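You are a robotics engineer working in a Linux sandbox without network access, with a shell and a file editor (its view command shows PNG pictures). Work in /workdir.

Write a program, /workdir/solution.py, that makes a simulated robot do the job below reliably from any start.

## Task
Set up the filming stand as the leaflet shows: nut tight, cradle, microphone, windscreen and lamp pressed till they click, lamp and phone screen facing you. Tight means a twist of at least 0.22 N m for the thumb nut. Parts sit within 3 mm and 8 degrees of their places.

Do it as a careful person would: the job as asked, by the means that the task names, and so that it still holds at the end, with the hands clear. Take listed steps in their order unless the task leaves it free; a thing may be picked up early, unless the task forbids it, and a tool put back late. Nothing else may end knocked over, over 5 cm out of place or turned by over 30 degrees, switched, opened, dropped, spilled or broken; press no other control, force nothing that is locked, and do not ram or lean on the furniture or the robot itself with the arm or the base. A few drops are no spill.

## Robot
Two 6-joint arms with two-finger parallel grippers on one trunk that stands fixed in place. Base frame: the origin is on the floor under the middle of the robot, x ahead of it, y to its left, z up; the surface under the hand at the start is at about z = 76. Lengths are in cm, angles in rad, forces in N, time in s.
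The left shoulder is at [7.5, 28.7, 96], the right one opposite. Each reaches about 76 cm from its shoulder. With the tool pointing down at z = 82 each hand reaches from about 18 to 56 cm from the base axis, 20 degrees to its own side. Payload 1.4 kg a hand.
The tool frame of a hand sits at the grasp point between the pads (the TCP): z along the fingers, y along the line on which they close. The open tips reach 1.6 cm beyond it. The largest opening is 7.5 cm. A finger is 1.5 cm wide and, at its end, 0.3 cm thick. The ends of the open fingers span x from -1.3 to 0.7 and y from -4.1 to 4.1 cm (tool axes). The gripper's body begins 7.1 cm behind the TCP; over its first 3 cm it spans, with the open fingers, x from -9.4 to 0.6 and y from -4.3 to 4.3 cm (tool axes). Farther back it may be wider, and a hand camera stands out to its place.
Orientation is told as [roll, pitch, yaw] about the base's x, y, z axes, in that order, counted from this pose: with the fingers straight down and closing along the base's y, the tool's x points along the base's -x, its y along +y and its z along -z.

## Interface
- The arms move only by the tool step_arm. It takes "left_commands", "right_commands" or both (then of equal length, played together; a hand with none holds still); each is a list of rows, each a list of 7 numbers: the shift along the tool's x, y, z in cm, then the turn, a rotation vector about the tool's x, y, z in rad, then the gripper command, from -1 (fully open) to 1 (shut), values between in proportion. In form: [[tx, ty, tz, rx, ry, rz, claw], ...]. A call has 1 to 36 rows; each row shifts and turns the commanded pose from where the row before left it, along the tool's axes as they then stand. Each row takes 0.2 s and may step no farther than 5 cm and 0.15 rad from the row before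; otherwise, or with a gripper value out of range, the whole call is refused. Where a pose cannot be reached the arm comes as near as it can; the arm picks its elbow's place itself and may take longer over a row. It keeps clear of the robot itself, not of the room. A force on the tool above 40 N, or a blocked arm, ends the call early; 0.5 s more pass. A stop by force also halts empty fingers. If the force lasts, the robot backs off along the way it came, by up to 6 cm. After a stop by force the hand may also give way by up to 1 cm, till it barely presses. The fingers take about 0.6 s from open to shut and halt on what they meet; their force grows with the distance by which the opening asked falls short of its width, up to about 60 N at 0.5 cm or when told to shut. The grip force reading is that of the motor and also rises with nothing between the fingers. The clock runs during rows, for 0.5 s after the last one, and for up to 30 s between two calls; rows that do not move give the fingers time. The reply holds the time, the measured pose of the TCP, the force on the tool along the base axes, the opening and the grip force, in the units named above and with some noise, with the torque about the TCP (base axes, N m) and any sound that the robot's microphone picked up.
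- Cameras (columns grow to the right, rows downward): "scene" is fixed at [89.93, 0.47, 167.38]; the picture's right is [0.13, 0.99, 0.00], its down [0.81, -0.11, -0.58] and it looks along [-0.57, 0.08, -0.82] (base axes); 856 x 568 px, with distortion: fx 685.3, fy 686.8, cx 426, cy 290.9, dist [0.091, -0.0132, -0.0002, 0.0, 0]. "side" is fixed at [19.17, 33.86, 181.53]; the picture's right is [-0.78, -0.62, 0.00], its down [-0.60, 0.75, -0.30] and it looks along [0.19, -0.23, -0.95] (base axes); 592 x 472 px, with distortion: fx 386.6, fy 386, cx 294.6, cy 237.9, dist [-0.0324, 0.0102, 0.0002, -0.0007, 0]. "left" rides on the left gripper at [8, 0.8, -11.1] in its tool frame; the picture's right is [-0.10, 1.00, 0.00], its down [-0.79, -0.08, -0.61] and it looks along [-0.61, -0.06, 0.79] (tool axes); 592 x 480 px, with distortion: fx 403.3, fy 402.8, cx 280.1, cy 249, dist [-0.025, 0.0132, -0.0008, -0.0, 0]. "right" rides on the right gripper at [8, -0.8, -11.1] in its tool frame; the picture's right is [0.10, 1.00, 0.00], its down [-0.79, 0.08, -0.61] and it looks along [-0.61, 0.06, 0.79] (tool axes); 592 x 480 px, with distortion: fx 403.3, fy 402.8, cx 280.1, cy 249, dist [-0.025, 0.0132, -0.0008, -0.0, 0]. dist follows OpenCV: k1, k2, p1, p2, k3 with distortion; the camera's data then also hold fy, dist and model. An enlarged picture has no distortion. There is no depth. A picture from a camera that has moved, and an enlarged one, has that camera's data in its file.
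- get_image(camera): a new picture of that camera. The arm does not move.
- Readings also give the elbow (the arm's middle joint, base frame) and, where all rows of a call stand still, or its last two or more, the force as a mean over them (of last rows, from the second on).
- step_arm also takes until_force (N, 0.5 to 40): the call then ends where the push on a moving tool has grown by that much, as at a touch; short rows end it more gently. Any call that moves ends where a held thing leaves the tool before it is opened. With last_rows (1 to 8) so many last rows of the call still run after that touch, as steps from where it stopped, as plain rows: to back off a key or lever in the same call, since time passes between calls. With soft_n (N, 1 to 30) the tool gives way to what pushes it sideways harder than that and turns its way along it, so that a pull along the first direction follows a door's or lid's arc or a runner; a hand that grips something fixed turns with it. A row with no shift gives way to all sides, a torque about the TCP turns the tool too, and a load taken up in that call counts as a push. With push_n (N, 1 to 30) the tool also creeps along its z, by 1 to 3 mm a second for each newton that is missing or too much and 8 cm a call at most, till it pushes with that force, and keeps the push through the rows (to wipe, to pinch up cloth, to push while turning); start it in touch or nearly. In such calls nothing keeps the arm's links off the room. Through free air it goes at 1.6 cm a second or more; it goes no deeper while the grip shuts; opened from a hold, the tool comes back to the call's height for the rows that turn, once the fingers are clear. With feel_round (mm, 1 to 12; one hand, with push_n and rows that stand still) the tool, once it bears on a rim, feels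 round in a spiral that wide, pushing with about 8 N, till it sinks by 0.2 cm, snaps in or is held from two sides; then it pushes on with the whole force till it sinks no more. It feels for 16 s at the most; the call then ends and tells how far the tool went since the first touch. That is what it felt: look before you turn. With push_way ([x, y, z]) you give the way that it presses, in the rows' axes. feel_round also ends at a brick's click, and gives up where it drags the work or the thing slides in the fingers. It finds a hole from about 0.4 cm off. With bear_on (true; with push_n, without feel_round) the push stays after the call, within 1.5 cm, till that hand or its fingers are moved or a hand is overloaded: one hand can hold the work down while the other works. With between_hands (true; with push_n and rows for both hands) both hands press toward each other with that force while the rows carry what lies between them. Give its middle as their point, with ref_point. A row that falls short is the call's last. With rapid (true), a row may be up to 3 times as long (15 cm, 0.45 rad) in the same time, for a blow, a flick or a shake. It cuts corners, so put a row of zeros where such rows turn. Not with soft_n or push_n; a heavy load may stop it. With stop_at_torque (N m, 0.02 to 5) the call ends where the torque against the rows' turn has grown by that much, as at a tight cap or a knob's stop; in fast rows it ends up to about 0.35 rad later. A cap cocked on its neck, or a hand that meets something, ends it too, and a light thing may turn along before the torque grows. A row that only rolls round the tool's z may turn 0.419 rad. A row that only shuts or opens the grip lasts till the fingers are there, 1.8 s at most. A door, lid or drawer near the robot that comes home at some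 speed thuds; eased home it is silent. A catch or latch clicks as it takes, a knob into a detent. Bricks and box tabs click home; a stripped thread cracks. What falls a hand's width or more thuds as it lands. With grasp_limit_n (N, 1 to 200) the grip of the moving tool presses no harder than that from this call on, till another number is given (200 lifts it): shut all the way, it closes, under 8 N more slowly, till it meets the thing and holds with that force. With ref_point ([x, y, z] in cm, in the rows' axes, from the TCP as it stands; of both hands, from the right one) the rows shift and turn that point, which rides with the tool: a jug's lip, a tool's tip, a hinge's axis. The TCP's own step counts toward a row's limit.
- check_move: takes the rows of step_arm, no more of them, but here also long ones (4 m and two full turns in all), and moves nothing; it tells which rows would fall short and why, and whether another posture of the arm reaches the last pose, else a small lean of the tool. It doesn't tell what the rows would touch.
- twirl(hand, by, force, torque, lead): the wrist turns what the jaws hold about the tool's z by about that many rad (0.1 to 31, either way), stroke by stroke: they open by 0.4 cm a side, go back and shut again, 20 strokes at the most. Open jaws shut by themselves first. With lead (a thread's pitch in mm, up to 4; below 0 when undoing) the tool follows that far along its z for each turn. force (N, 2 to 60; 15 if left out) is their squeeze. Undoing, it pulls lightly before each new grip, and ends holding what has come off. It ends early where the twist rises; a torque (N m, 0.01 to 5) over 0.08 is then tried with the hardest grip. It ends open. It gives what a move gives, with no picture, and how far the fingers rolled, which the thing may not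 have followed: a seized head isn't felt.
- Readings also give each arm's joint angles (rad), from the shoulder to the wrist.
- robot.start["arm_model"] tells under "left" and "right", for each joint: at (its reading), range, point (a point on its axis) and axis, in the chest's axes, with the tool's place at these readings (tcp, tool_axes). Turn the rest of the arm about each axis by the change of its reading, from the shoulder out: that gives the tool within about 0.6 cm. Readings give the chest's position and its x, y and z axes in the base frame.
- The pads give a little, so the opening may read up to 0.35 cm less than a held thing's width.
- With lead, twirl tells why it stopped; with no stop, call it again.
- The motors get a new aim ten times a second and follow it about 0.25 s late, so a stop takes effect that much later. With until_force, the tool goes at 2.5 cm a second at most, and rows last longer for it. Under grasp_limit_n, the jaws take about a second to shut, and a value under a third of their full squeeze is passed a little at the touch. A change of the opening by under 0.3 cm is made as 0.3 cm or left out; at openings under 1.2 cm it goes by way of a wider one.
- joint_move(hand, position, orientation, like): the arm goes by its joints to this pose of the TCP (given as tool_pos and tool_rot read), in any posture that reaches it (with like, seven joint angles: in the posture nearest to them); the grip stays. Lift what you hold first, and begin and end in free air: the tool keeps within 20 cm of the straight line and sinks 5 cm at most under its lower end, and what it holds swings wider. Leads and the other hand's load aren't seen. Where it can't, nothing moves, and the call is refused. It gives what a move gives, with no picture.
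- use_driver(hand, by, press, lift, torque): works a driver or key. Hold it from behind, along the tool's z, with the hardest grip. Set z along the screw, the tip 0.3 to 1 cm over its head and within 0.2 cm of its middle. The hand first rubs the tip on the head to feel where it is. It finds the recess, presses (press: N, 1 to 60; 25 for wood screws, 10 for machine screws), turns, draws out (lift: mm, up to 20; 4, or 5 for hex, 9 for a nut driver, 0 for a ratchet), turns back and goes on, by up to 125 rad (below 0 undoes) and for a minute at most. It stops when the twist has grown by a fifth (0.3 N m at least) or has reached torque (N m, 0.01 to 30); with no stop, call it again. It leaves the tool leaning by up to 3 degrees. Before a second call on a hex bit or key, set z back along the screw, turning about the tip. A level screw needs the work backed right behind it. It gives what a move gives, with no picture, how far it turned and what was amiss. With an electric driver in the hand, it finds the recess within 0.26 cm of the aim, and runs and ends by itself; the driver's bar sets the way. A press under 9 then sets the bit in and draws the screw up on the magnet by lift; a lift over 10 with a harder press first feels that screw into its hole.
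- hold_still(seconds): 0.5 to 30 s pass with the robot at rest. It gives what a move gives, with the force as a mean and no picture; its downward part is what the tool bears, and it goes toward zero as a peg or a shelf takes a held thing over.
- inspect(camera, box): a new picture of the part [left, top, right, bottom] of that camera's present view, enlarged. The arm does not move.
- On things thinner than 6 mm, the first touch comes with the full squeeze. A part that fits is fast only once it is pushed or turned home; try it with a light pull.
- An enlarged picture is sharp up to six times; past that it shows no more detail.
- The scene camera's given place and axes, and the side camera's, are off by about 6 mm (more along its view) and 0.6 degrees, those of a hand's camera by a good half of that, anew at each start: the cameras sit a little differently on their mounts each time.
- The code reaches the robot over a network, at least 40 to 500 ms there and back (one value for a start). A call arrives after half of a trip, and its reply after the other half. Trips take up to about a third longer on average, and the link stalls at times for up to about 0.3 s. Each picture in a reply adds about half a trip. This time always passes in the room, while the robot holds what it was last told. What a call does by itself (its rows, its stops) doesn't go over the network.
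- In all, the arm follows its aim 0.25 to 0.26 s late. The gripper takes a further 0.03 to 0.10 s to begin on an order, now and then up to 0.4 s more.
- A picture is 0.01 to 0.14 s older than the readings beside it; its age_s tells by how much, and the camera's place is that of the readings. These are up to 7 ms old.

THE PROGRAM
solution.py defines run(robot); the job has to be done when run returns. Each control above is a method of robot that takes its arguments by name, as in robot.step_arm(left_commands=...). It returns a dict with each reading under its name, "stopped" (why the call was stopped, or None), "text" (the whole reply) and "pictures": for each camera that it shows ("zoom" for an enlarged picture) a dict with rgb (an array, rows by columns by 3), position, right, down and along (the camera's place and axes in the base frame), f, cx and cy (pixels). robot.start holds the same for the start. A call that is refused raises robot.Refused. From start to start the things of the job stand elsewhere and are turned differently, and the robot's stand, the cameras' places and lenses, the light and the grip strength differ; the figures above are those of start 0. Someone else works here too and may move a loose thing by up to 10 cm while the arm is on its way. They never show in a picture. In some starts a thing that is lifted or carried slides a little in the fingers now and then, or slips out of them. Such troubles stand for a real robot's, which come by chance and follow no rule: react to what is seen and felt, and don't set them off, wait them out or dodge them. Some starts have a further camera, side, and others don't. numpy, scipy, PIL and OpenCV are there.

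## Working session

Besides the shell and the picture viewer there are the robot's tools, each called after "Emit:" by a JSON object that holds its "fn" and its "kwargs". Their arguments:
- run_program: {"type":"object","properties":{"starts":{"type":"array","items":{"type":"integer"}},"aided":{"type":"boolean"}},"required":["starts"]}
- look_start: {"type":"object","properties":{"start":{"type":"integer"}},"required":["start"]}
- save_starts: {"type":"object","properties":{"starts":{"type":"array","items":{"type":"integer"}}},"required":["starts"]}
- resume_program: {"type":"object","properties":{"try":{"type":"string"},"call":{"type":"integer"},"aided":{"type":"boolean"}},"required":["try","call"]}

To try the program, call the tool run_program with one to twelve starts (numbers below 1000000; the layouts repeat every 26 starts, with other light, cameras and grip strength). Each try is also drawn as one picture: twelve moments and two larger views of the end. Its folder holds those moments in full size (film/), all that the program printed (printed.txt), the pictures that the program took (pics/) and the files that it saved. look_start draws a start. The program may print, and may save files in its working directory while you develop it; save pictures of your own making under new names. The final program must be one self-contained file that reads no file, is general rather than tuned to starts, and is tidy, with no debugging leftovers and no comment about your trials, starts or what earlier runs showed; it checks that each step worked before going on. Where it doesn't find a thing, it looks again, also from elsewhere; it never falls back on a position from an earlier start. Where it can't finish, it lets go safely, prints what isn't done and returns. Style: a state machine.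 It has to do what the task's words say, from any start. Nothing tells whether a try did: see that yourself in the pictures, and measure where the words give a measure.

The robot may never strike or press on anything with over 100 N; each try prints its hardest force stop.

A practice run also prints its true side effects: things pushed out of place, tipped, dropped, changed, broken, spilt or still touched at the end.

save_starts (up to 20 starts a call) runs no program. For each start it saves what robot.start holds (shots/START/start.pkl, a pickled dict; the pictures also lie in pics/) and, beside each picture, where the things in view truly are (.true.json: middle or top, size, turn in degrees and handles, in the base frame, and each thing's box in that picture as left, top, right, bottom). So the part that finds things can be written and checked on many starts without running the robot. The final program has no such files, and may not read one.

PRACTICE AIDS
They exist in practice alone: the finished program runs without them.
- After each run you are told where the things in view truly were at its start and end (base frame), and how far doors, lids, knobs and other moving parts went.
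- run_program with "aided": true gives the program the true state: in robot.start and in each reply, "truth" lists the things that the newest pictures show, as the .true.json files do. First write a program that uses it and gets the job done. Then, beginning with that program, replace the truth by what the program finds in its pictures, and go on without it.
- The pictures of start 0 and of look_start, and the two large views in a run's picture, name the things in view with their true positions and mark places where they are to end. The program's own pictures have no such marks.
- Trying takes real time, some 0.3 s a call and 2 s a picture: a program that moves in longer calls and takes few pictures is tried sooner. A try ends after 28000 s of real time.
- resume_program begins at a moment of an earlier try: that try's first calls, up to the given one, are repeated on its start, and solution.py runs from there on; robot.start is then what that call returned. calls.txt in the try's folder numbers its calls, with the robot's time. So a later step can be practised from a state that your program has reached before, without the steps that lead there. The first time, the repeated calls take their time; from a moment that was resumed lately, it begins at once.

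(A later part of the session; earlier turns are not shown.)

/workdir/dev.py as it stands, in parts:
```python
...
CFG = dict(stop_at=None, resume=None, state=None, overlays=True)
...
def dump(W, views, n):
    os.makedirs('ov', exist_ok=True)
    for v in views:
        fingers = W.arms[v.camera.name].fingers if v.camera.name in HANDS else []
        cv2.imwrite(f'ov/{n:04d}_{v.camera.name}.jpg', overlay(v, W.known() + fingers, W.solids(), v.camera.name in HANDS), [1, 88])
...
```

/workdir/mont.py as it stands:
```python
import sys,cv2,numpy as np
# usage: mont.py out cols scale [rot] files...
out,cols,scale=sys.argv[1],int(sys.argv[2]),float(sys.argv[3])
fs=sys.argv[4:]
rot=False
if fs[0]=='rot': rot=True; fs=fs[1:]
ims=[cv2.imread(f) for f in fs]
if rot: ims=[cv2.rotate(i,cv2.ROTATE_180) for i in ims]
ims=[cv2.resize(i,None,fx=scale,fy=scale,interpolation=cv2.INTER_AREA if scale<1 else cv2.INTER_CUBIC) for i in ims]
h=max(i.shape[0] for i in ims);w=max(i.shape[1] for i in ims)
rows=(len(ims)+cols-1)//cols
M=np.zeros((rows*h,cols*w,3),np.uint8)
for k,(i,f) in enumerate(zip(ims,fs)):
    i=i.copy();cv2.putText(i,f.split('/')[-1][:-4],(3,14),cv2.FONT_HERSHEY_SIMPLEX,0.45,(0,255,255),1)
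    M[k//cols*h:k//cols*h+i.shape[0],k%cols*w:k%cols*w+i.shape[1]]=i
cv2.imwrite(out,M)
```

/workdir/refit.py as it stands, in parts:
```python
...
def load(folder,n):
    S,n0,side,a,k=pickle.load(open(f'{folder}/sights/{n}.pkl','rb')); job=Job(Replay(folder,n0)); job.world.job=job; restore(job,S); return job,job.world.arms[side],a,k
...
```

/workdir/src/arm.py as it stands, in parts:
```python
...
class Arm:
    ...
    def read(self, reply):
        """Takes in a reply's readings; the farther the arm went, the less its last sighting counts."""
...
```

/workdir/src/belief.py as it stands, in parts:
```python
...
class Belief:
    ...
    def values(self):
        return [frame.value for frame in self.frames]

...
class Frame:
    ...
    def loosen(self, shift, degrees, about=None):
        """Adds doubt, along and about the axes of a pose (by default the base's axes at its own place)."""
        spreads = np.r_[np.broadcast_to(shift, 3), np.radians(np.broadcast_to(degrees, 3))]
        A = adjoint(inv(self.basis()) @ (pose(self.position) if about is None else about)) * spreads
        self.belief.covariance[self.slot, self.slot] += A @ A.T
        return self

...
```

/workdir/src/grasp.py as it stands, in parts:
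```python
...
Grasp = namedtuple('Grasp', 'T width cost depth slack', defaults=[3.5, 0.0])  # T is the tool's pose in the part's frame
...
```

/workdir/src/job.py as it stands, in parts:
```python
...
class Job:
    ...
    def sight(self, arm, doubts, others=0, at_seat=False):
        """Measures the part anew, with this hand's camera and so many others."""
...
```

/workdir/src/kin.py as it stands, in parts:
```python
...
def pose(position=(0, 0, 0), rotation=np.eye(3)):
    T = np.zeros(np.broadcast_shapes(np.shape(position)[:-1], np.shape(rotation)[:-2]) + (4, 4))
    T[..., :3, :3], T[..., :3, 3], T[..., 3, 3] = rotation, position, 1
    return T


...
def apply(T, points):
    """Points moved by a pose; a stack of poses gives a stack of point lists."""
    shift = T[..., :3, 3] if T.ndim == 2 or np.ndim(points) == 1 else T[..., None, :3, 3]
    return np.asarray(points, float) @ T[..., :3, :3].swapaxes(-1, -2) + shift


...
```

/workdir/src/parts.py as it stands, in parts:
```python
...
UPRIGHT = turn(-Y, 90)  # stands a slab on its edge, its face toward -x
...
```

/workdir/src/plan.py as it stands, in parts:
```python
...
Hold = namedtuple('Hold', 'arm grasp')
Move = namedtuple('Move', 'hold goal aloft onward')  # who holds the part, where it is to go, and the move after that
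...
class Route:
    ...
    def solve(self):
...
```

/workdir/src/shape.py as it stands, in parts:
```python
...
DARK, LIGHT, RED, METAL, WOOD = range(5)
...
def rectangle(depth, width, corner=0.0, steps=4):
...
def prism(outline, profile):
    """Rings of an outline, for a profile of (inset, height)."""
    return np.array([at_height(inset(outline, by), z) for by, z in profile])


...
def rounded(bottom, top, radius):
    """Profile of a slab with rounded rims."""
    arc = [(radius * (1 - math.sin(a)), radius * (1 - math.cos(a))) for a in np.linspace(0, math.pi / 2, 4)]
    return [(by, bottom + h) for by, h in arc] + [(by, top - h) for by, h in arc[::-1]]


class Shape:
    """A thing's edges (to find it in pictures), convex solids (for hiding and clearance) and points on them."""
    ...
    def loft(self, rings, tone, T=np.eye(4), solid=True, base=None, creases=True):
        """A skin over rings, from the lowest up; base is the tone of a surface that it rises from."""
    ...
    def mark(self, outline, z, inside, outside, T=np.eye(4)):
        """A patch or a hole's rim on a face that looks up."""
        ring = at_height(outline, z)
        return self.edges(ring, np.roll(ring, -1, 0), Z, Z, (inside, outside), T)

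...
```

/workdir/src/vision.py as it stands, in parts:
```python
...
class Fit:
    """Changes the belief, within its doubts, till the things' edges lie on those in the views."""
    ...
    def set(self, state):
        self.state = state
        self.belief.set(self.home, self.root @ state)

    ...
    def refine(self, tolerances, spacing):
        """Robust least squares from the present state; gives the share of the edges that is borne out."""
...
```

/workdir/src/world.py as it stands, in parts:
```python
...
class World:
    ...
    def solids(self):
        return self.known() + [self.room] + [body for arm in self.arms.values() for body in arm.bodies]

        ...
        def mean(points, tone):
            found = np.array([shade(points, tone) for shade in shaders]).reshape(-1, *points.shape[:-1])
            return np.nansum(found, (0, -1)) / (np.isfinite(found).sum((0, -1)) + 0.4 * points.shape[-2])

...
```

```bash
cd /workdir && cat src/shape.py | sed -n 1,148p; cat cadfit.py | head -80; cat refit.py
```

```text
# ---------------------------------------------------------------- shapes

DARK, LIGHT, RED, METAL, WOOD = range(5)
TONES = np.array([[-1, 0], [1, 0], [0, 1], [0, 0], [0, 0.6]])  # brightness and redness


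def circle(radius, sides=48):
    a = np.arange(sides) * 2 * math.pi / sides
    return radius * np.c_[np.cos(a), np.sin(a)]


def rectangle(depth, width, corner=0.0, steps=4):
    quadrants = [(1, 1), (-1, 1), (-1, -1), (1, -1)]
    if not corner:
        return np.array(quadrants) * [depth / 2, width / 2]
    arc = np.linspace(0, math.pi / 2, steps + 1)
    return np.vstack([np.multiply(s, [depth / 2 - corner, width / 2 - corner])
                      + corner * np.c_[np.cos(arc + k * math.pi / 2), np.sin(arc + k * math.pi / 2)]
                      for k, s in enumerate(quadrants)])


def inset(outline, by):
    """A convex outline with each side moved inward."""
    side = unit(np.roll(outline, -1, 0) - outline)
    inward = np.c_[-side[:, 1], side[:, 0]]
    before = np.roll(inward, 1, 0)
    return outline + by * (inward + before) / (1 + (inward * before).sum(1, keepdims=True))


def at_height(outline, z):
    return np.c_[outline, np.full(len(outline), float(z))]


def prism(outline, profile):
    """Rings of an outline, for a profile of (inset, height)."""
    return np.array([at_height(inset(outline, by), z) for by, z in profile])


def lathe(profile, sides=48):
    """Rings of a turned body, for a profile of (radius, height)."""
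    return np.array([at_height(circle(r, sides), z) for r, z in profile])


def box(x, y, z):
    """Rings of a box with these spans."""
    return prism(rectangle(x[1] - x[0], y[1] - y[0]) + [np.mean(x), np.mean(y)], [(0, z[0]), (0, z[1])])


def rod(a, b, radius):
    """Rings of a rod from a to b."""
    axes = np.linalg.svd(np.subtract(b, a)[None])[2][1:]
    return np.array([end + circle(radius, 8) @ axes for end in (a, b)])


def rounded(bottom, top, radius):
    """Profile of a slab with rounded rims."""
    arc = [(radius * (1 - math.sin(a)), radius * (1 - math.cos(a))) for a in np.linspace(0, math.pi / 2, 4)]
    return [(by, bottom + h) for by, h in arc] + [(by, top - h) for by, h in arc[::-1]]


class Shape:
    """A thing's edges (to find it in pictures), convex solids (for hiding and clearance) and points on them."""

    def __init__(self, grain=0.5):
        self.ends, self.normals = np.zeros((2, 0, 2, 3))
        self.tones, self.drawn = np.zeros((0, 2), int), np.zeros(0, bool)
        self.grain, self.solids, self.corners, self.cloud = grain, [], [], np.zeros((0, 3))

    def edges(self, a, b, left, right, tones, T, creases=True):
        """Edges from a to b, with the normals and tones of the faces to their left and right."""
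        ends = np.stack([a, b], -2).reshape(-1, 2, 3)
        normals = np.stack([np.broadcast_to(n, np.shape(a)) for n in (left, right)], -2).reshape(-1, 2, 3)
        tones = np.stack([np.broadcast_to(t, np.shape(a)[:-1]) for t in tones], -1).reshape(-1, 2)
        sharp = creases & ((normals[:, 0] * normals[:, 1]).sum(1) < 0.55)
        self.drawn = np.r_[self.drawn, sharp | (tones[:, 0] != tones[:, 1])]
        self.ends = np.concatenate([self.ends, apply(T, ends)])
        self.normals = np.concatenate([self.normals, normals @ T[:3, :3].T])
        self.tones = np.concatenate([self.tones, tones])
        return self

    def solid(self, rings, T=np.eye(4)):
        """The convex solid round these rings."""
        rings = apply(T, rings)
        points = rings.reshape(-1, 3)
        self.corners.append(points)
        planes = np.unique(ConvexHull(points).equations.round(3), axis=0)
        self.solids.append((planes, points.mean(0), length(points - points.mean(0)).max()))
        spans = [*zip(points, np.roll(rings, 1, 1).reshape(-1, 3)), *zip(points, rings[1:].reshape(-1, 3))]
        dense = np.vstack([np.linspace(a, b, 2 + int(length(b - a) / self.grain)) for a, b in spans])
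        self.cloud = np.r_[self.cloud, dense[np.unique((dense / self.grain * 2).round(), axis=0, return_index=True)[1]]]
        self.half = np.ptp(self.cloud, axis=0) / 2
        self.middle = self.cloud.min(0) + self.half
        return self

    def loft(self, rings, tone, T=np.eye(4), solid=True, base=None, creases=True):
        """A skin over rings, from the lowest up; base is the tone of a surface that it rises from."""
        ahead = np.roll(rings, -1, 1)
        faces = unit(np.cross(ahead[1:] - rings[:-1], rings[1:] - ahead[:-1]))
        band = np.broadcast_to(tone, len(faces))
        cap = np.broadcast_to(Z, faces[:1].shape)
        skin = np.concatenate([-cap if base is None else cap, faces, cap])
        tones = np.r_[band[0] if base is None else base, band, band[-1]][:, None]
        self.edges(rings, ahead, skin[1:], skin[:-1], (tones[1:], tones[:-1]), T, creases)
        self.edges(rings[:-1], rings[1:], np.roll(faces, 1, 1), faces, (band[:, None], band[:, None]), T, creases)
        return self.solid(rings[:, ::max(1, rings.shape[1] // 16)], T) if solid else self

    def mark(self, outline, z, inside, outside, T=np.eye(4)):
        """A patch or a hole's rim on a face that looks up."""
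        ring = at_height(outline, z)
        return self.edges(ring, np.roll(ring, -1, 0), Z, Z, (inside, outside), T)

    def hides(self, eye, points, grow=-0.04):
        """Which points are hidden from the eye (both in the shape's frame)."""
        hidden = np.zeros(len(points), bool)
        rays = points - eye
        ways = unit(rays)
        for planes, middle, radius in self.solids:
            offset = middle - eye
            near = np.flatnonzero(offset @ offset - np.maximum(ways @ offset, 0) ** 2 < (radius + abs(grow)) ** 2)
            if len(near):
                slope = rays[near] @ planes[:, :3].T
                cut = (grow - planes[:, 3] - planes[:, :3] @ eye) / np.where(np.abs(slope) < 1e-9, 1e-9, slope)
                enter = np.where(slope <= -1e-9, cut, 0).max(1)
                leave = np.where(slope > -1e-9, cut, 1).min(1)
                hidden[near] |= (0 < enter) & (enter < np.minimum(leave, 1))
        return hidden

    def distance(self, points, most):
        """For each list of points (in the shape's frame), about how far the nearest lies outside it."""
        gaps = np.full(len(points), float(most))
        owner, k = np.nonzero((np.abs(points - self.middle) < self.half + most).all(-1))
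        points = points[owner, k]
        for planes, middle, radius in self.solids if len(owner) else ():
            near = np.flatnonzero(((points - middle) ** 2).sum(1) < (radius + most) ** 2)
            np.minimum.at(gaps, owner[near], (points[near] @ planes[:, :3].T + planes[:, 3]).max(1))
        return gaps

    def gap(self, other, poses, most):
        """How far another shape keeps from this one at each of these poses (in this one's frame)."""
        gaps = np.full(len(poses), float(most))
        spans = np.abs(poses[:, :3, :3]) @ other.half
        near = (np.abs(apply(poses, other.middle) - self.middle) < self.half + spans + most).all(1)
        if near.any():
            gaps[near] = np.minimum(self.distance(apply(poses[near], other.cloud), most),
                                    other.distance(apply(inv(poses[near]), self.cloud), most))
        return gaps
exec(open('tools.py').read()); exec(open('cad0.py').read())
if os.path.exists('cad.json'): P.update(json.load(open('cad.json')))
NAMES=['foot','bar','board','phone','lamp','remote','nut','cradle','mic','wind']
S={n:build(P,n) for n in NAMES}
def world(s,S):
    t=truth(s);b=np.array([*t['board']['centre'][:2],76.9]); yaw=lambda a:rot(Z*np.radians(a)); xy=lambda n:np.array([*t[n]['centre'][:2],76.9])
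    B=dict(board=pose(b),foot=pose(b+[5,0,0]),bar=pose(b+[-12,1,1]),phone=pose(b+[7.5,-32,0],yaw(90)),lamp=pose(b+[7,30,1.2]),
      nut=pose(xy('nut')),wind=pose(xy('windscreen')),remote=pose(xy('remote'),yaw(t['remote']['yaw']+90)))
    B['cradle']=pose(xy('cradle')+[0,0,.8],yaw(t['cradle']['yaw']-90)@rot(Y*np.pi/2))@pose([0,0,-1.15])
    B['mic']=pose(xy('microphone')+[0,0,1.05],yaw(t['microphone']['yaw'])@rot(Y*np.pi/2))@pose([0,0,-2.65])
    return {n:Body(n,S[n],T) for n,T in B.items()}
def shots(run):
    L=pickle.load(open(run+'/log.pkl','rb')); out=[]; scene=None
    for e in L:
        if e['cam']=='scene':
            if scene is None: scene=dict(tag='scene',views=[View(e['pic'])],e=e); out.append(scene)
            else: scene['views'].append(View(e['pic'],scene['views'][0].camera))
        elif e['box'] is None: out.append(dict(tag=e['tag'],views=[View(e['pic'])],e=e))
        else: out[-1]['views'].append(View(e['pic'],out[-1]['views'][0].camera))
    for s in out: s['cam']=s['views'][0].camera; s['nom']=s['cam'].T.copy()
    return out

def bundle(groups,keys,tol,iters=2,damp=0.15):
    """groups: list of (pairs,freedoms,others,state); Schur-eliminates each group's poses."""
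    global S
    D={}
    for k in keys:
        q=dict(P);q[k]+=1e-3
        for n in NAMES:
            if k in USES[n]: D[k,n]=(build(q,n).ends-S[n].ends)/1e-3
    H=np.eye(len(keys))/damp**2;g=np.zeros(len(keys));qs=[]
    for F in groups:
        for _,b in F.pairs: b.shape=S[b.name]
        qs.append(F.refine((tol,)*iters,7.0))
        if not qs[-1]: continue
        n=len(F.state);A=np.eye(n);Bm=np.zeros((n,len(keys)));a=-F.state.copy()
        for o in F.last:
            gaps,tr=o.misfit(tol);w=tr*o.weight/1.2**2
            Jp=np.einsum('ni,nij->nj',o.normal,F.jacobian(o))
            m=np.einsum('ni,nij->nj',o.normal,o.motion)@o.body.T[:3,:3]
            Jk=np.zeros((len(o),len(keys)))
            for j,k in enumerate(keys):
                if (k,o.body.name) in D:
                    d=D[k,o.body.name][o.edge];Jk[:,j]=(m*(d[:,0]+(d[:,1]-d[:,0])*o.frac[:,None])).sum(1)
            A+=(Jp.T*w)@Jp;Bm+=(Jp.T*w)@Jk;a+=(Jp.T*w)@gaps;H+=(Jk.T*w)@Jk;g+=(Jk.T*w)@gaps
        H-=Bm.T@np.linalg.solve(A,Bm);g-=Bm.T@np.linalg.solve(A,a)
    d=np.linalg.solve(H,g)
    for k,x in zip(keys,d): P[k]+=x
    S={n:build(P,n) for n in NAMES}
    for F in groups:
        for b in F.others: b.shape=S.get(b.name,b.shape)
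    json.dump(P,open('cad.json','w'))
    return np.mean(qs),dict(zip(keys,np.sqrt(np.diag(np.linalg.inv(H)))))
class Spy(dict):
    def __getitem__(s,k): s.used.add(k); return dict.__getitem__(s,k)
USES={}
for n in NAMES:
    sp=Spy(P);sp.used=set();build(sp,n);USES[n]=sp.used
def loose(B,seen=None):
    out=[]
    for n in ('remote','nut','cradle','mic','wind'): out.append(Freedom(B[n],[.04,.04,0.002 if n!='mic' else .03],[0.01,0.01,.5] if n!='mic' else [.3,.3,.5]))
    out.append(Freedom(B['phone'],[.03,.03,.001],.2)); out.append(Freedom(B['lamp'],[.02,.02,.001],.2))
    return out
# refit.py run n... : replays Job.sight offline; overlays to v/ov
exec(open('tools.py').read())
_d=open('dev.py').read(); exec(_d[:_d.index('_sight = Job.sight')].replace("def overlay(","def overlay2(").replace("overlay(v, W","overlay2(v, W").replace("'ov'","'v/ov'").replace("f'ov/","f'v/ov/"))
out=print
class Replay:
    def __init__(s,folder,n): s.folder,s.n,s.start,s.Refused=folder,n,pickle.load(open(f'{folder}/start.pkl','rb')),Exception
    def pic(s):
        s.n+=1; p=pickle.load(open(f'{s.folder}/raw/{s.n}.pkl','rb')); p['rgb']=cv2.imdecode(p['rgb'],1); return p
    def inspect(s,camera,box): return dict(pictures=dict(zoom=s.pic()))
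    def get_image(s,camera): return dict(pictures={camera:s.pic()})
def load(folder,n):
    S,n0,side,a,k=pickle.load(open(f'{folder}/sights/{n}.pkl','rb')); job=Job(Replay(folder,n0)); job.world.job=job; restore(job,S); return job,job.world.arms[side],a,k
if __name__=='__main__':
    folder=glob.glob(f'runs/{sys.argv[1]}*')[0]
    for n in sys.argv[2:]:
        job,arm,a,k=load(folder,n); job.move=Move(Hold(arm,Grasp(pose(),0,0)),None,0,None)
        try: job.sight(arm,*a,**k)
        except Setback: pass
```

```bash
cd /workdir && ls runs/026_start1/raw | sort -n | tr '\n' ' '; python3 - <<'E'
import pickle,cv2,numpy as np
ims=[]
for n in (464,465,484,497,513):
    p=pickle.load(open(f'runs/026_start1/raw/{n}.pkl','rb')); im=cv2.imdecode(p['rgb'],1)[:,:,::-1]; print(n,im.shape,p['f'])
    ims.append((255*(im/255)**0.7).astype(np.uint8))
a=cv2.rotate(ims[0],cv2.ROTATE_180)[200:470,220:440]; a=cv2.resize(a,None,fx=3,fy=3,interpolation=cv2.INTER_CUBIC)
b=ims[1][60:420,180:400]; b=cv2.resize(b,None,fx=2.25,fy=2.25,interpolation=cv2.INTER_CUBIC)
top=np.hstack([a[:810],b[:810]])
c=cv2.rotate(ims[2],cv2.ROTATE_180); d=cv2.rotate(ims[4],cv2.ROTATE_180)
bot=np.hstack([c,d])
W=max(top.shape[1],bot.shape[1]); pad=lambda i:np.pad(i,((0,0),(0,W-i.shape[1]),(0,0)))
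cv2.imwrite('v/m.png',np.vstack([pad(top),pad(bot)]))
E
```

```text
464.pkl 465.pkl 467.pkl 469.pkl 475.pkl 478.pkl 479.pkl 483.pkl 484.pkl 491.pkl 492.pkl 496.pkl 497.pkl 502.pkl 506.pkl 510.pkl 513.pkl 517.pkl 518.pkl 521.pkl 523.pkl 526.pkl 527.pkl 530.pkl 531.pkl 535.pkl 536.pkl 540.pkl 541.pkl 548.pkl 549.pkl 551.pkl 552.pkl 553.pkl 554.pkl 464 (480, 592, 3) 403.3
465 (476, 592, 3) 2660.2
484 (483, 592, 3) 2357.7
497 (483, 592, 3) 2360.2
513 (483, 592, 3) 1057.3
```

View /workdir/v/m.png

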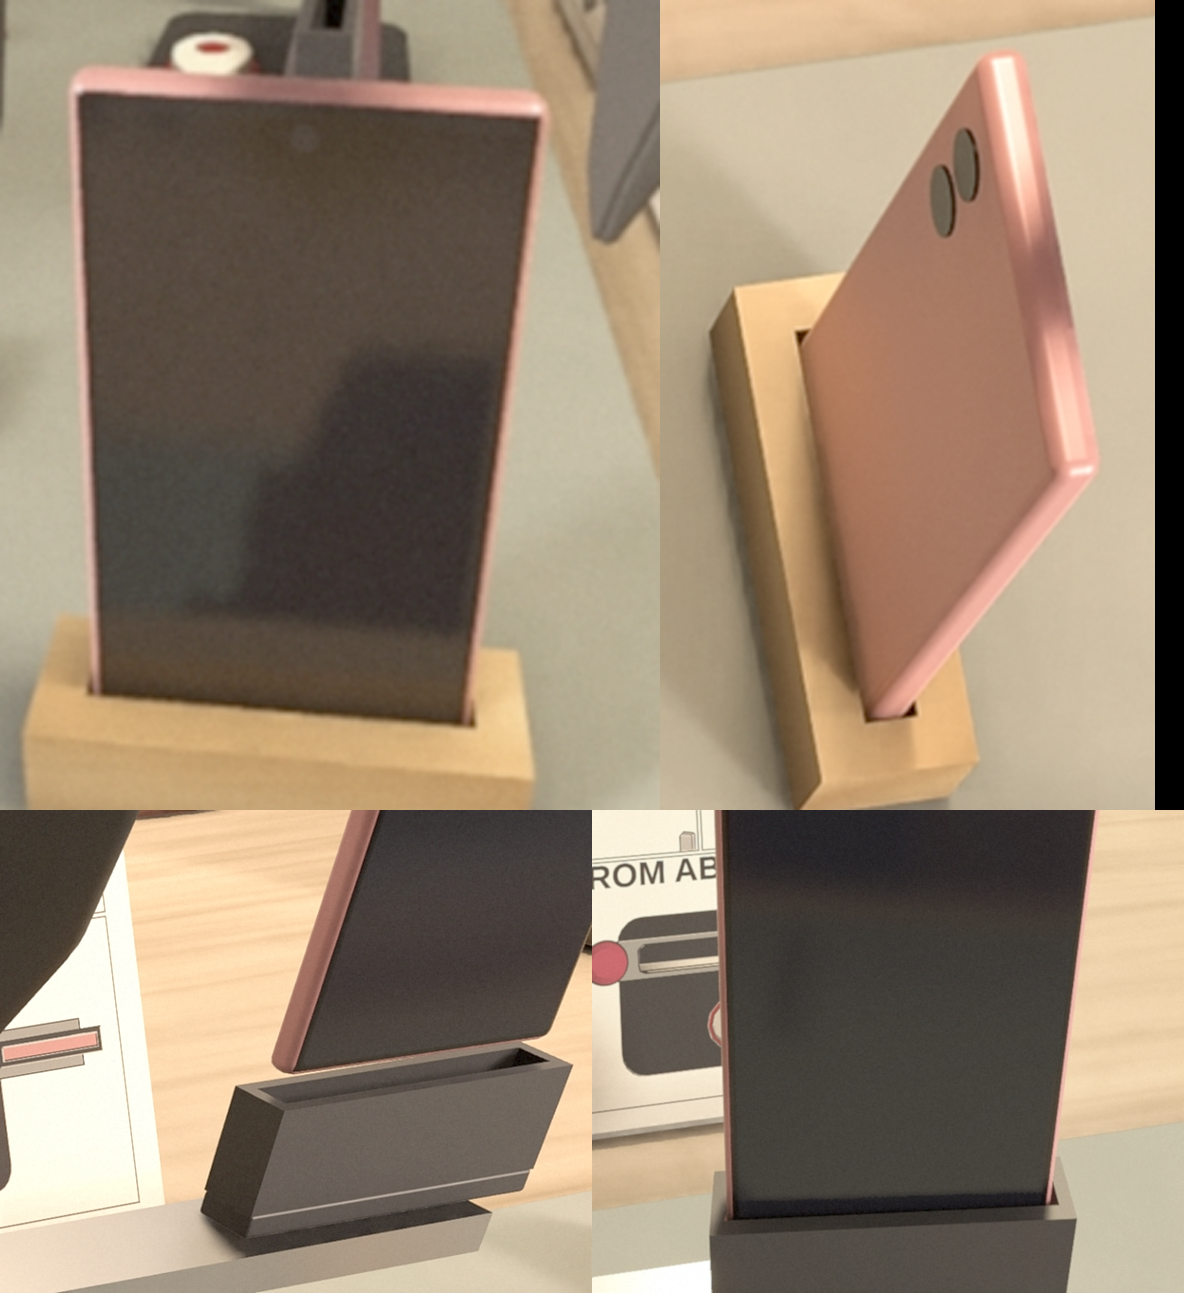

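```bash
cd /workdir && python3 - <<'E'
import json
t=json.load(open('shots/1/pics/000_scene.true.json')) if __import__('os').path.exists('shots/1/pics/000_scene.true.json') else None
import glob
f=glob.glob('shots/1/**/*.true.json',recursive=True); print(f)
print(open(f[0]).read()[:2500].replace('\n','').replace('  ',''))
E
cat tools.py | head -40
cat > t10.py <<'E'
__name__='x'
exec(open('refit.py').read())
CFG['overlays']=False
folder='runs/026_start1'
cases=[]
for n in (465,467,469,475,479,484,492,497,513):
    job,arm,a,k=load(folder,n); job.move=Move(Hold(arm,Grasp(pose(),0,0)),None,0,None)
    W=job.world; got=[]
    m=W.measure
    def mm(thing,views,*a,**k): got.extend(views); return m(thing,views,*a,**k)
    W.measure=mm
    job.sight(arm,*a,**k)
    ph=W.things['phone']
    for v in got:
        cases.append((n,W,v,W.belief.values()))
def make(p):
    T = pose(7.35 * Z) @ UPRIGHT
    shape = Shape().loft(prism(rectangle(14.7, 7.2, p['c'], 3), rounded(-p['t'], p['t'], min(p['r'],p['c']-0.02))), RED, T)
    return shape.mark(rectangle(p['h'], p['w']), p['t']+p['up'], DARK, RED, T)
def score(p,show=False):
    sh=make(p); tot=0; qs=[]
    for i,(n,W,v,vals) in enumerate(cases):
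        ph=W.things['phone']; ph.shape=sh; W.belief.set(vals); W.belief.covariance[:]=0; ph.loosen(0.3,3,pose(apply(ph.T,sh.middle)))
        F=Fit(W.belief,[v],[ph],W.solids())
        if show: F.solve()
        q=F.refine((2.5,1.5,1.0),6.0); qs.append(q)
        if show: cases[i]=(n,W,v,W.belief.values()); dump(W,[v],n)
    if show: print(p,np.mean(qs),np.array(qs))
    return np.mean(qs)
p=dict(c=0.33,t=0.4,r=0.31,h=14.0,w=6.95,up=0.0); best=score(p,True)
for step in (0.15,0.08,0.04,0.02):
    for k in p:
        for sgn in (1,-1):
            while True:
                q=dict(p); q[k]=round(q[k]+sgn*step,3)
                if q['c']<0.06 or q['r']<0.03 or q['r']>q['t']: break
                s=score(q)
                if s>best+0.001: p,best=q,s
                else: break
    best=score(p,True)
E
time python3 t10.py 2>&1 | grep -v see
```

```text
['shots/1/pics/000_side.true.json', 'shots/1/pics/000_scene.true.json', 'shots/1/pics/000_right.true.json', 'shots/1/pics/000_left.true.json']
{"time_s": 0.0, "things": [{"name": "shutter remote", "centre": [38.5, -27.2, 77.5], "size": [5.0, 3.3, 1.3], "yaw": -168.0, "tilt": 0, "foot_top_z": [76.9, 78.2], "box": [409, 188, 415, 207]}, {"name": "cross bar", "centre": [30.0, 4.0, 78.4], "size": [27.8, 3.0, 1.0], "yaw": -90.0, "tilt": 0, "foot_top_z": [77.9, 78.9], "box": [261, 235, 344, 259]}, {"name": "pink phone", "centre": [49.5, -27.0, 84.2], "size": [7.2, 0.8, 14.7], "yaw": 0.0, "tilt": 0, "foot_top_z": [76.9, 91.6], "box": [396, 117, 419, 155]}, {"name": "thumb nut", "centre": [44.1, -19.3, 77.6], "size": [3.5, 3.5, 1.5], "yaw": 135.0, "tilt": 0, "foot_top_z": [76.9, 78.4], "box": [363, 172, 379, 187]}, {"name": "phone cradle", "centre": [30.4, -26.4, 77.7], "size": [7.9, 1.6, 4.1], "yaw": -86.0, "tilt": 90, "foot_top_z":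 [76.9, 78.5], "box": [392, 221, 429, 243]}, {"name": "microphone", "centre": [45.0, 27.9, 77.9], "size": [2.1, 2.1, 7.1], "yaw": 15.0, "tilt": 90, "foot_top_z": [76.9, 79.0], "box": [166, 187, 183, 216]}, {"name": "foam windscreen", "centre": [31.0, 31.3, 78.9], "size": [3.4, 3.4, 4.0], "yaw": -55.0, "tilt": 0, "foot_top_z": [76.9, 80.9], "box": [157, 254, 174, 269]}, {"name": "small ring lamp", "centre": [49.0, 35.0, 87.6], "size": [16.0, 2.4, 19.1], "yaw": -90.0, "tilt": 0, "foot_top_z": [78.1, 97.2], "box": [84, 159, 165, 195]}, {"name": "filming stand work board", "centre": [42.0, 5.0, 78.0], "size": [86.0, 34.0, 4.1], "yaw": -90.0, "tilt": 0, "foot_top_z": [76.0, 80.1], "box": [89, 115, 459, 297]}, {"name": "filming stand foot", "centre": [47.0, 5.0, 82.6], "size": [19.0, 12.0, 11.4], "yaw": -90.0, "tilt": 0, "foot_top_z": [76.9, 88.3], "box": [227, 153, 311, 204]}]}
import pickle,json,glob,os,sys,time
ORDER='head kin shape parts hand grasp belief vision arm world plan job'.split()
for _f in ORDER:
    if os.path.exists(f'/workdir/src/{_f}.py'): exec(compile(open(f'/workdir/src/{_f}.py').read(),f'src/{_f}.py','exec'))
np.set_printoptions(precision=2,suppress=True,linewidth=170)
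def overlay(view,bodies,others=(),scale=1,flip=False,gamma=0.7):
    im=cv2.resize((255*(np.clip(view.rgb,0,255)/255)**gamma).astype(np.uint8)[:,:,::-1],None,fx=scale,fy=scale,interpolation=cv2.INTER_CUBIC).copy()
    for b in bodies:
        o=Outline(view,b,others or bodies,4.0)
        if len(o)<2: continue
        o.place().candidates(4); g,t=o.misfit(1.8)
        for p,tt in zip(o.uv,t):
            u,v=np.round((p+.5)*scale-.5).astype(int); im[v:v+2,u:u+2]=(0,255,0) if tt>.35 else (255,0,255)
    return cv2.rotate(im,cv2.ROTATE_180) if flip else im
def sheet(ims,path,cols=3,labels=None):
    h=max(i.shape[0] for i in ims);w=max(i.shape[1] for i in ims)
    M=np.zeros(((len(ims)+cols-1)//cols*h,min(cols,len(ims))*w,3),np.uint8)
    for k,i in enumerate(ims):
        i=i.copy()
        if labels: cv2.putText(i,str(labels[k]),(3,14),cv2.FONT_HERSHEY_SIMPLEX,0.45,(0,255,255),1)
        M[k//cols*h:k//cols*h+i.shape[0],k%cols*w:k%cols*w+i.shape[1]]=i
    cv2.imwrite(path,M)
def truth(s):
    T={}
    for f in glob.glob(f'/workdir/shots/{s}/pics/*.true.json'):
        for t in json.load(open(f))['things']: T[t['name'].split()[-1]]=t
    return T
def start(s): return pickle.load(open(f'/workdir/shots/{s}/start.pkl','rb'))
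def Tread(r,h): return pose(r[h+'_tool_pos'],Rotation.from_euler('xyz',r[h+'_tool_rot']).as_matrix()@TOOL_DOWN)
def true_poses(s):
    t=truth(s);b=np.array([*t['board']['centre'][:2],76.9]); xy=lambda n:pose([*t[n]['centre'][:2],76.9])
    B=dict(board=pose(b),foot=pose(b+[5,0,0]),bar=pose(b+[-12,1,1]),phone=pose(b+[7.5,-32,0])@turn(Z,90),lamp=pose(b+[7,30,1.2]),
      nut=xy('nut'),windscreen=xy('windscreen'),remote=xy('remote')@turn(Z,t['remote']['yaw']+90))
    B['cradle']=xy('cradle')@pose([0,0,.8])@turn(Z,t['cradle']['yaw']-90)@turn(Y,90)@pose([0,0,-1.15])
    B['microphone']=xy('microphone')@pose([0,0,1.05])@turn(Z,t['microphone']['yaw'])@turn(Y,90)@pose([0,0,-2.65])
    return B
{'c': 0.33, 't': 0.4, 'r': 0.31, 'h': 14.0, 'w': 6.95, 'up': 0.0} 0.5748776284642023 [0.5  0.75 0.52 0.59 0.47 0.47 0.56 0.49 0.54 0.48 0.67 0.52 0.66 0.85]
{'c': 0.33, 't': 0.4, 'r': 0.31, 'h': 14.0, 'w': 6.95, 'up': -0.15} 0.6970251947804764 [0.88 0.75 0.83 0.62 0.58 0.65 0.7  0.57 0.77 0.66 0.65 0.62 0.78 0.69]
{'c': 0.33, 't': 0.4, 'r': 0.23, 'h': 14.0, 'w': 6.95, 'up': -0.15} 0.7102774706077811 [0.88 0.71 0.84 0.63 0.63 0.66 0.7  0.59 0.75 0.66 0.74 0.64 0.84 0.68]
{'c': 0.33, 't': 0.36, 'r': 0.23, 'h': 14.0, 'w': 6.95, 'up': -0.15} 0.7154916023478702 [0.88 0.74 0.84 0.61 0.63 0.64 0.7  0.56 0.77 0.66 0.86 0.63 0.84 0.66]
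{'c': 0.33, 't': 0.36, 'r': 0.23, 'h': 14.0, 'w': 6.95, 'up': -0.15} 0.7065371928080696 [0.88 0.75 0.83 0.63 0.62 0.64 0.7  0.56 0.76 0.66 0.71 0.63 0.84 0.67]
real	0m26.586s
user	0m48.544s
sys	0m0.470s
```

```bash
cd /workdir && sed -i "s/^p=dict(c=0.33.*/p=dict(c=0.22,t=0.38,r=0.2,h=14.4,w=6.85,up=0.03); best=score(p,True)/; s/if q\['c'\]<0.06/if q['up']<0 or q['c']<0.06/" t10.py && time python3 t10.py 2>&1 | grep -v see; python3 mont.py v/m.png 3 0.85 v/ov/0465_r* v/ov/0469_r* v/ov/0484_* v/ov/0479_l*  v/ov/0513_r*
```

```text
{'c': 0.22, 't': 0.38, 'r': 0.2, 'h': 14.4, 'w': 6.85, 'up': 0.03} 0.5398852188413874 [0.57 0.7  0.56 0.54 0.47 0.48 0.6  0.47 0.52 0.45 0.65 0.49 0.56 0.51]
{'c': 0.22, 't': 0.38, 'r': 0.35, 'h': 14.4, 'w': 7.0, 'up': 0.03} 0.5685502698758274 [0.57 0.72 0.58 0.54 0.43 0.45 0.62 0.48 0.53 0.49 0.66 0.48 0.55 0.85]
{'c': 0.22, 't': 0.38, 'r': 0.27, 'h': 14.48, 'w': 7.0, 'up': 0.03} 0.5904887791684279 [0.57 0.72 0.58 0.57 0.42 0.46 0.59 0.46 0.66 0.53 0.71 0.52 0.66 0.83]
{'c': 0.22, 't': 0.34, 'r': 0.27, 'h': 14.48, 'w': 7.0, 'up': 0.03} 0.5996010365663785 [0.54 0.72 0.57 0.57 0.42 0.46 0.65 0.46 0.68 0.5  0.75 0.49 0.73 0.84]
{'c': 0.22, 't': 0.34, 'r': 0.27, 'h': 14.48, 'w': 7.0, 'up': 0.03} 0.5914093422755525 [0.54 0.74 0.57 0.52 0.44 0.46 0.6  0.46 0.68 0.45 0.77 0.47 0.76 0.82]
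real	0m31.559s
user	0m51.920s
sys	0m0.794s
```

View /workdir/v/m.png

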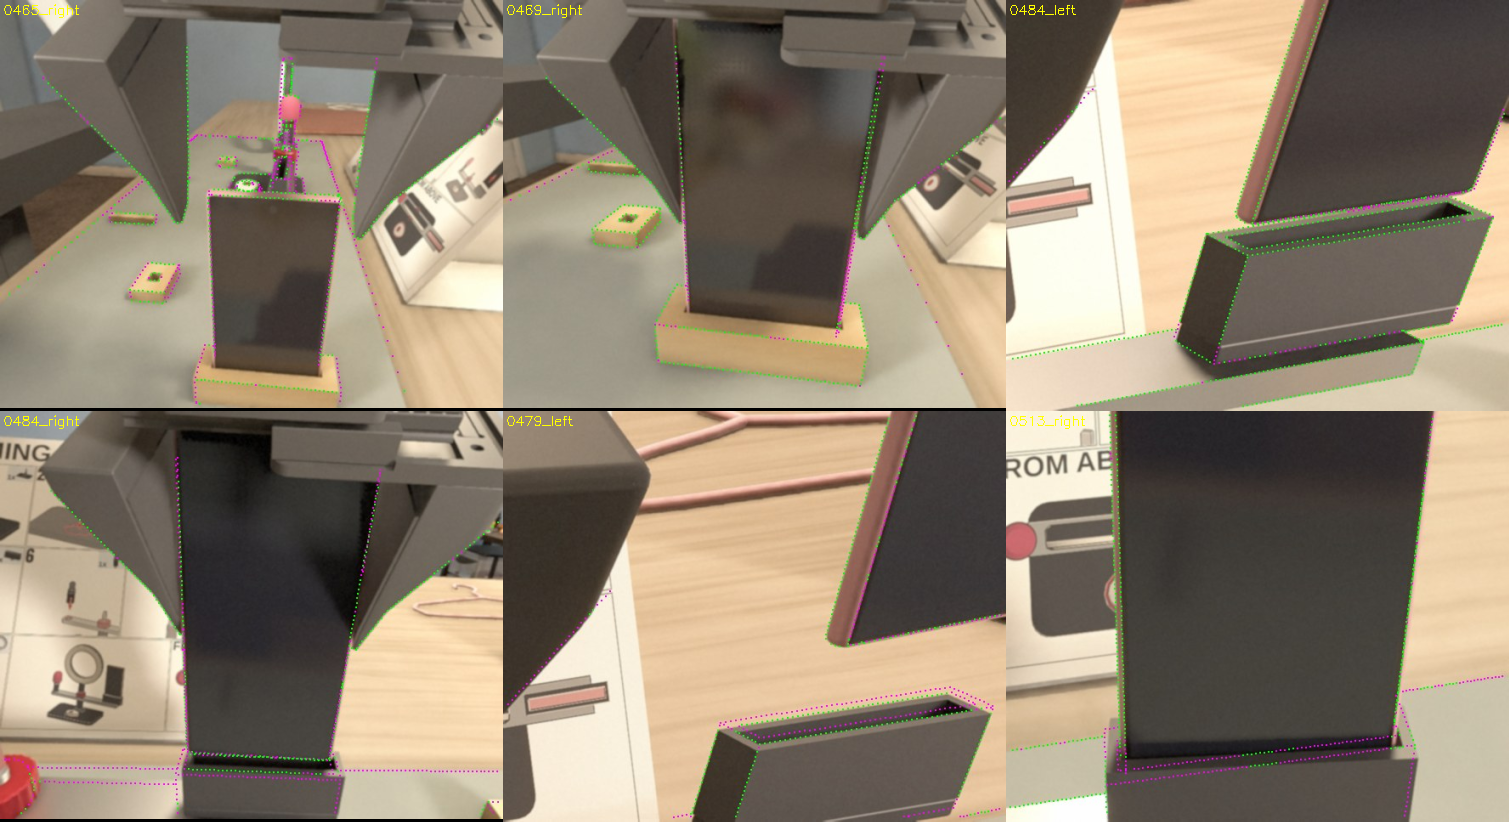

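```bash
cd /workdir && python3 - <<'E'
s=open('t10.py').read()
a=s.index("    shape = Shape().loft(prism(rect"); b=s.index("def score")
s=s[:a]+"    return Shape().loft(prism(rectangle(p['h'], p['w']), [(-p['o'], -p['b']), (0, p['f']), (0.1, p['f'])]), [RED, DARK], T)\n"+s[b:]
import re
s=re.sub(r"p=dict\(c=.*?\);","p=dict(h=14.48,w=6.96,o=0.06,b=0.3,f=0.38);",s)
s=re.sub(r"                if q\['up'\].*\n","",s)
open('t10.py','w').write(s)
E
time python3 t10.py 2>&1 | grep -v see; python3 mont.py v/m.png 3 0.85 v/ov/0465_* v/ov/0469_r* v/ov/0484_* v/ov/0479_l*
```

```text
{'h': 14.48, 'w': 6.96, 'o': 0.06, 'b': 0.3, 'f': 0.38} 0.7886468318291769 [0.82 0.66 0.83 0.91 0.8  0.8  0.73 0.77 0.78 0.73 0.82 0.67 0.87 0.86]
{'h': 14.48, 'w': 6.96, 'o': 0.06, 'b': 0.3, 'f': 0.38} 0.7844089346508331 [0.81 0.66 0.83 0.91 0.87 0.8  0.67 0.77 0.76 0.73 0.8  0.67 0.84 0.86]
{'h': 14.56, 'w': 7.04, 'o': 0.06, 'b': 0.22, 'f': 0.38} 0.811353490998193 [0.73 0.64 0.8  0.9  0.9  0.8  0.86 0.73 0.86 0.72 0.9  0.75 0.9  0.87]
{'h': 14.6, 'w': 7.04, 'o': 0.06, 'b': 0.22, 'f': 0.38} 0.8045790183888741 [0.74 0.66 0.8  0.91 0.9  0.8  0.86 0.74 0.87 0.72 0.74 0.75 0.91 0.86]
{'h': 14.6, 'w': 7.04, 'o': 0.06, 'b': 0.22, 'f': 0.38} 0.8078477654317953 [0.74 0.66 0.8  0.91 0.9  0.8  0.86 0.74 0.88 0.72 0.83 0.75 0.86 0.86]
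real	0m24.137s
user	0m43.729s
sys	0m0.505s
```

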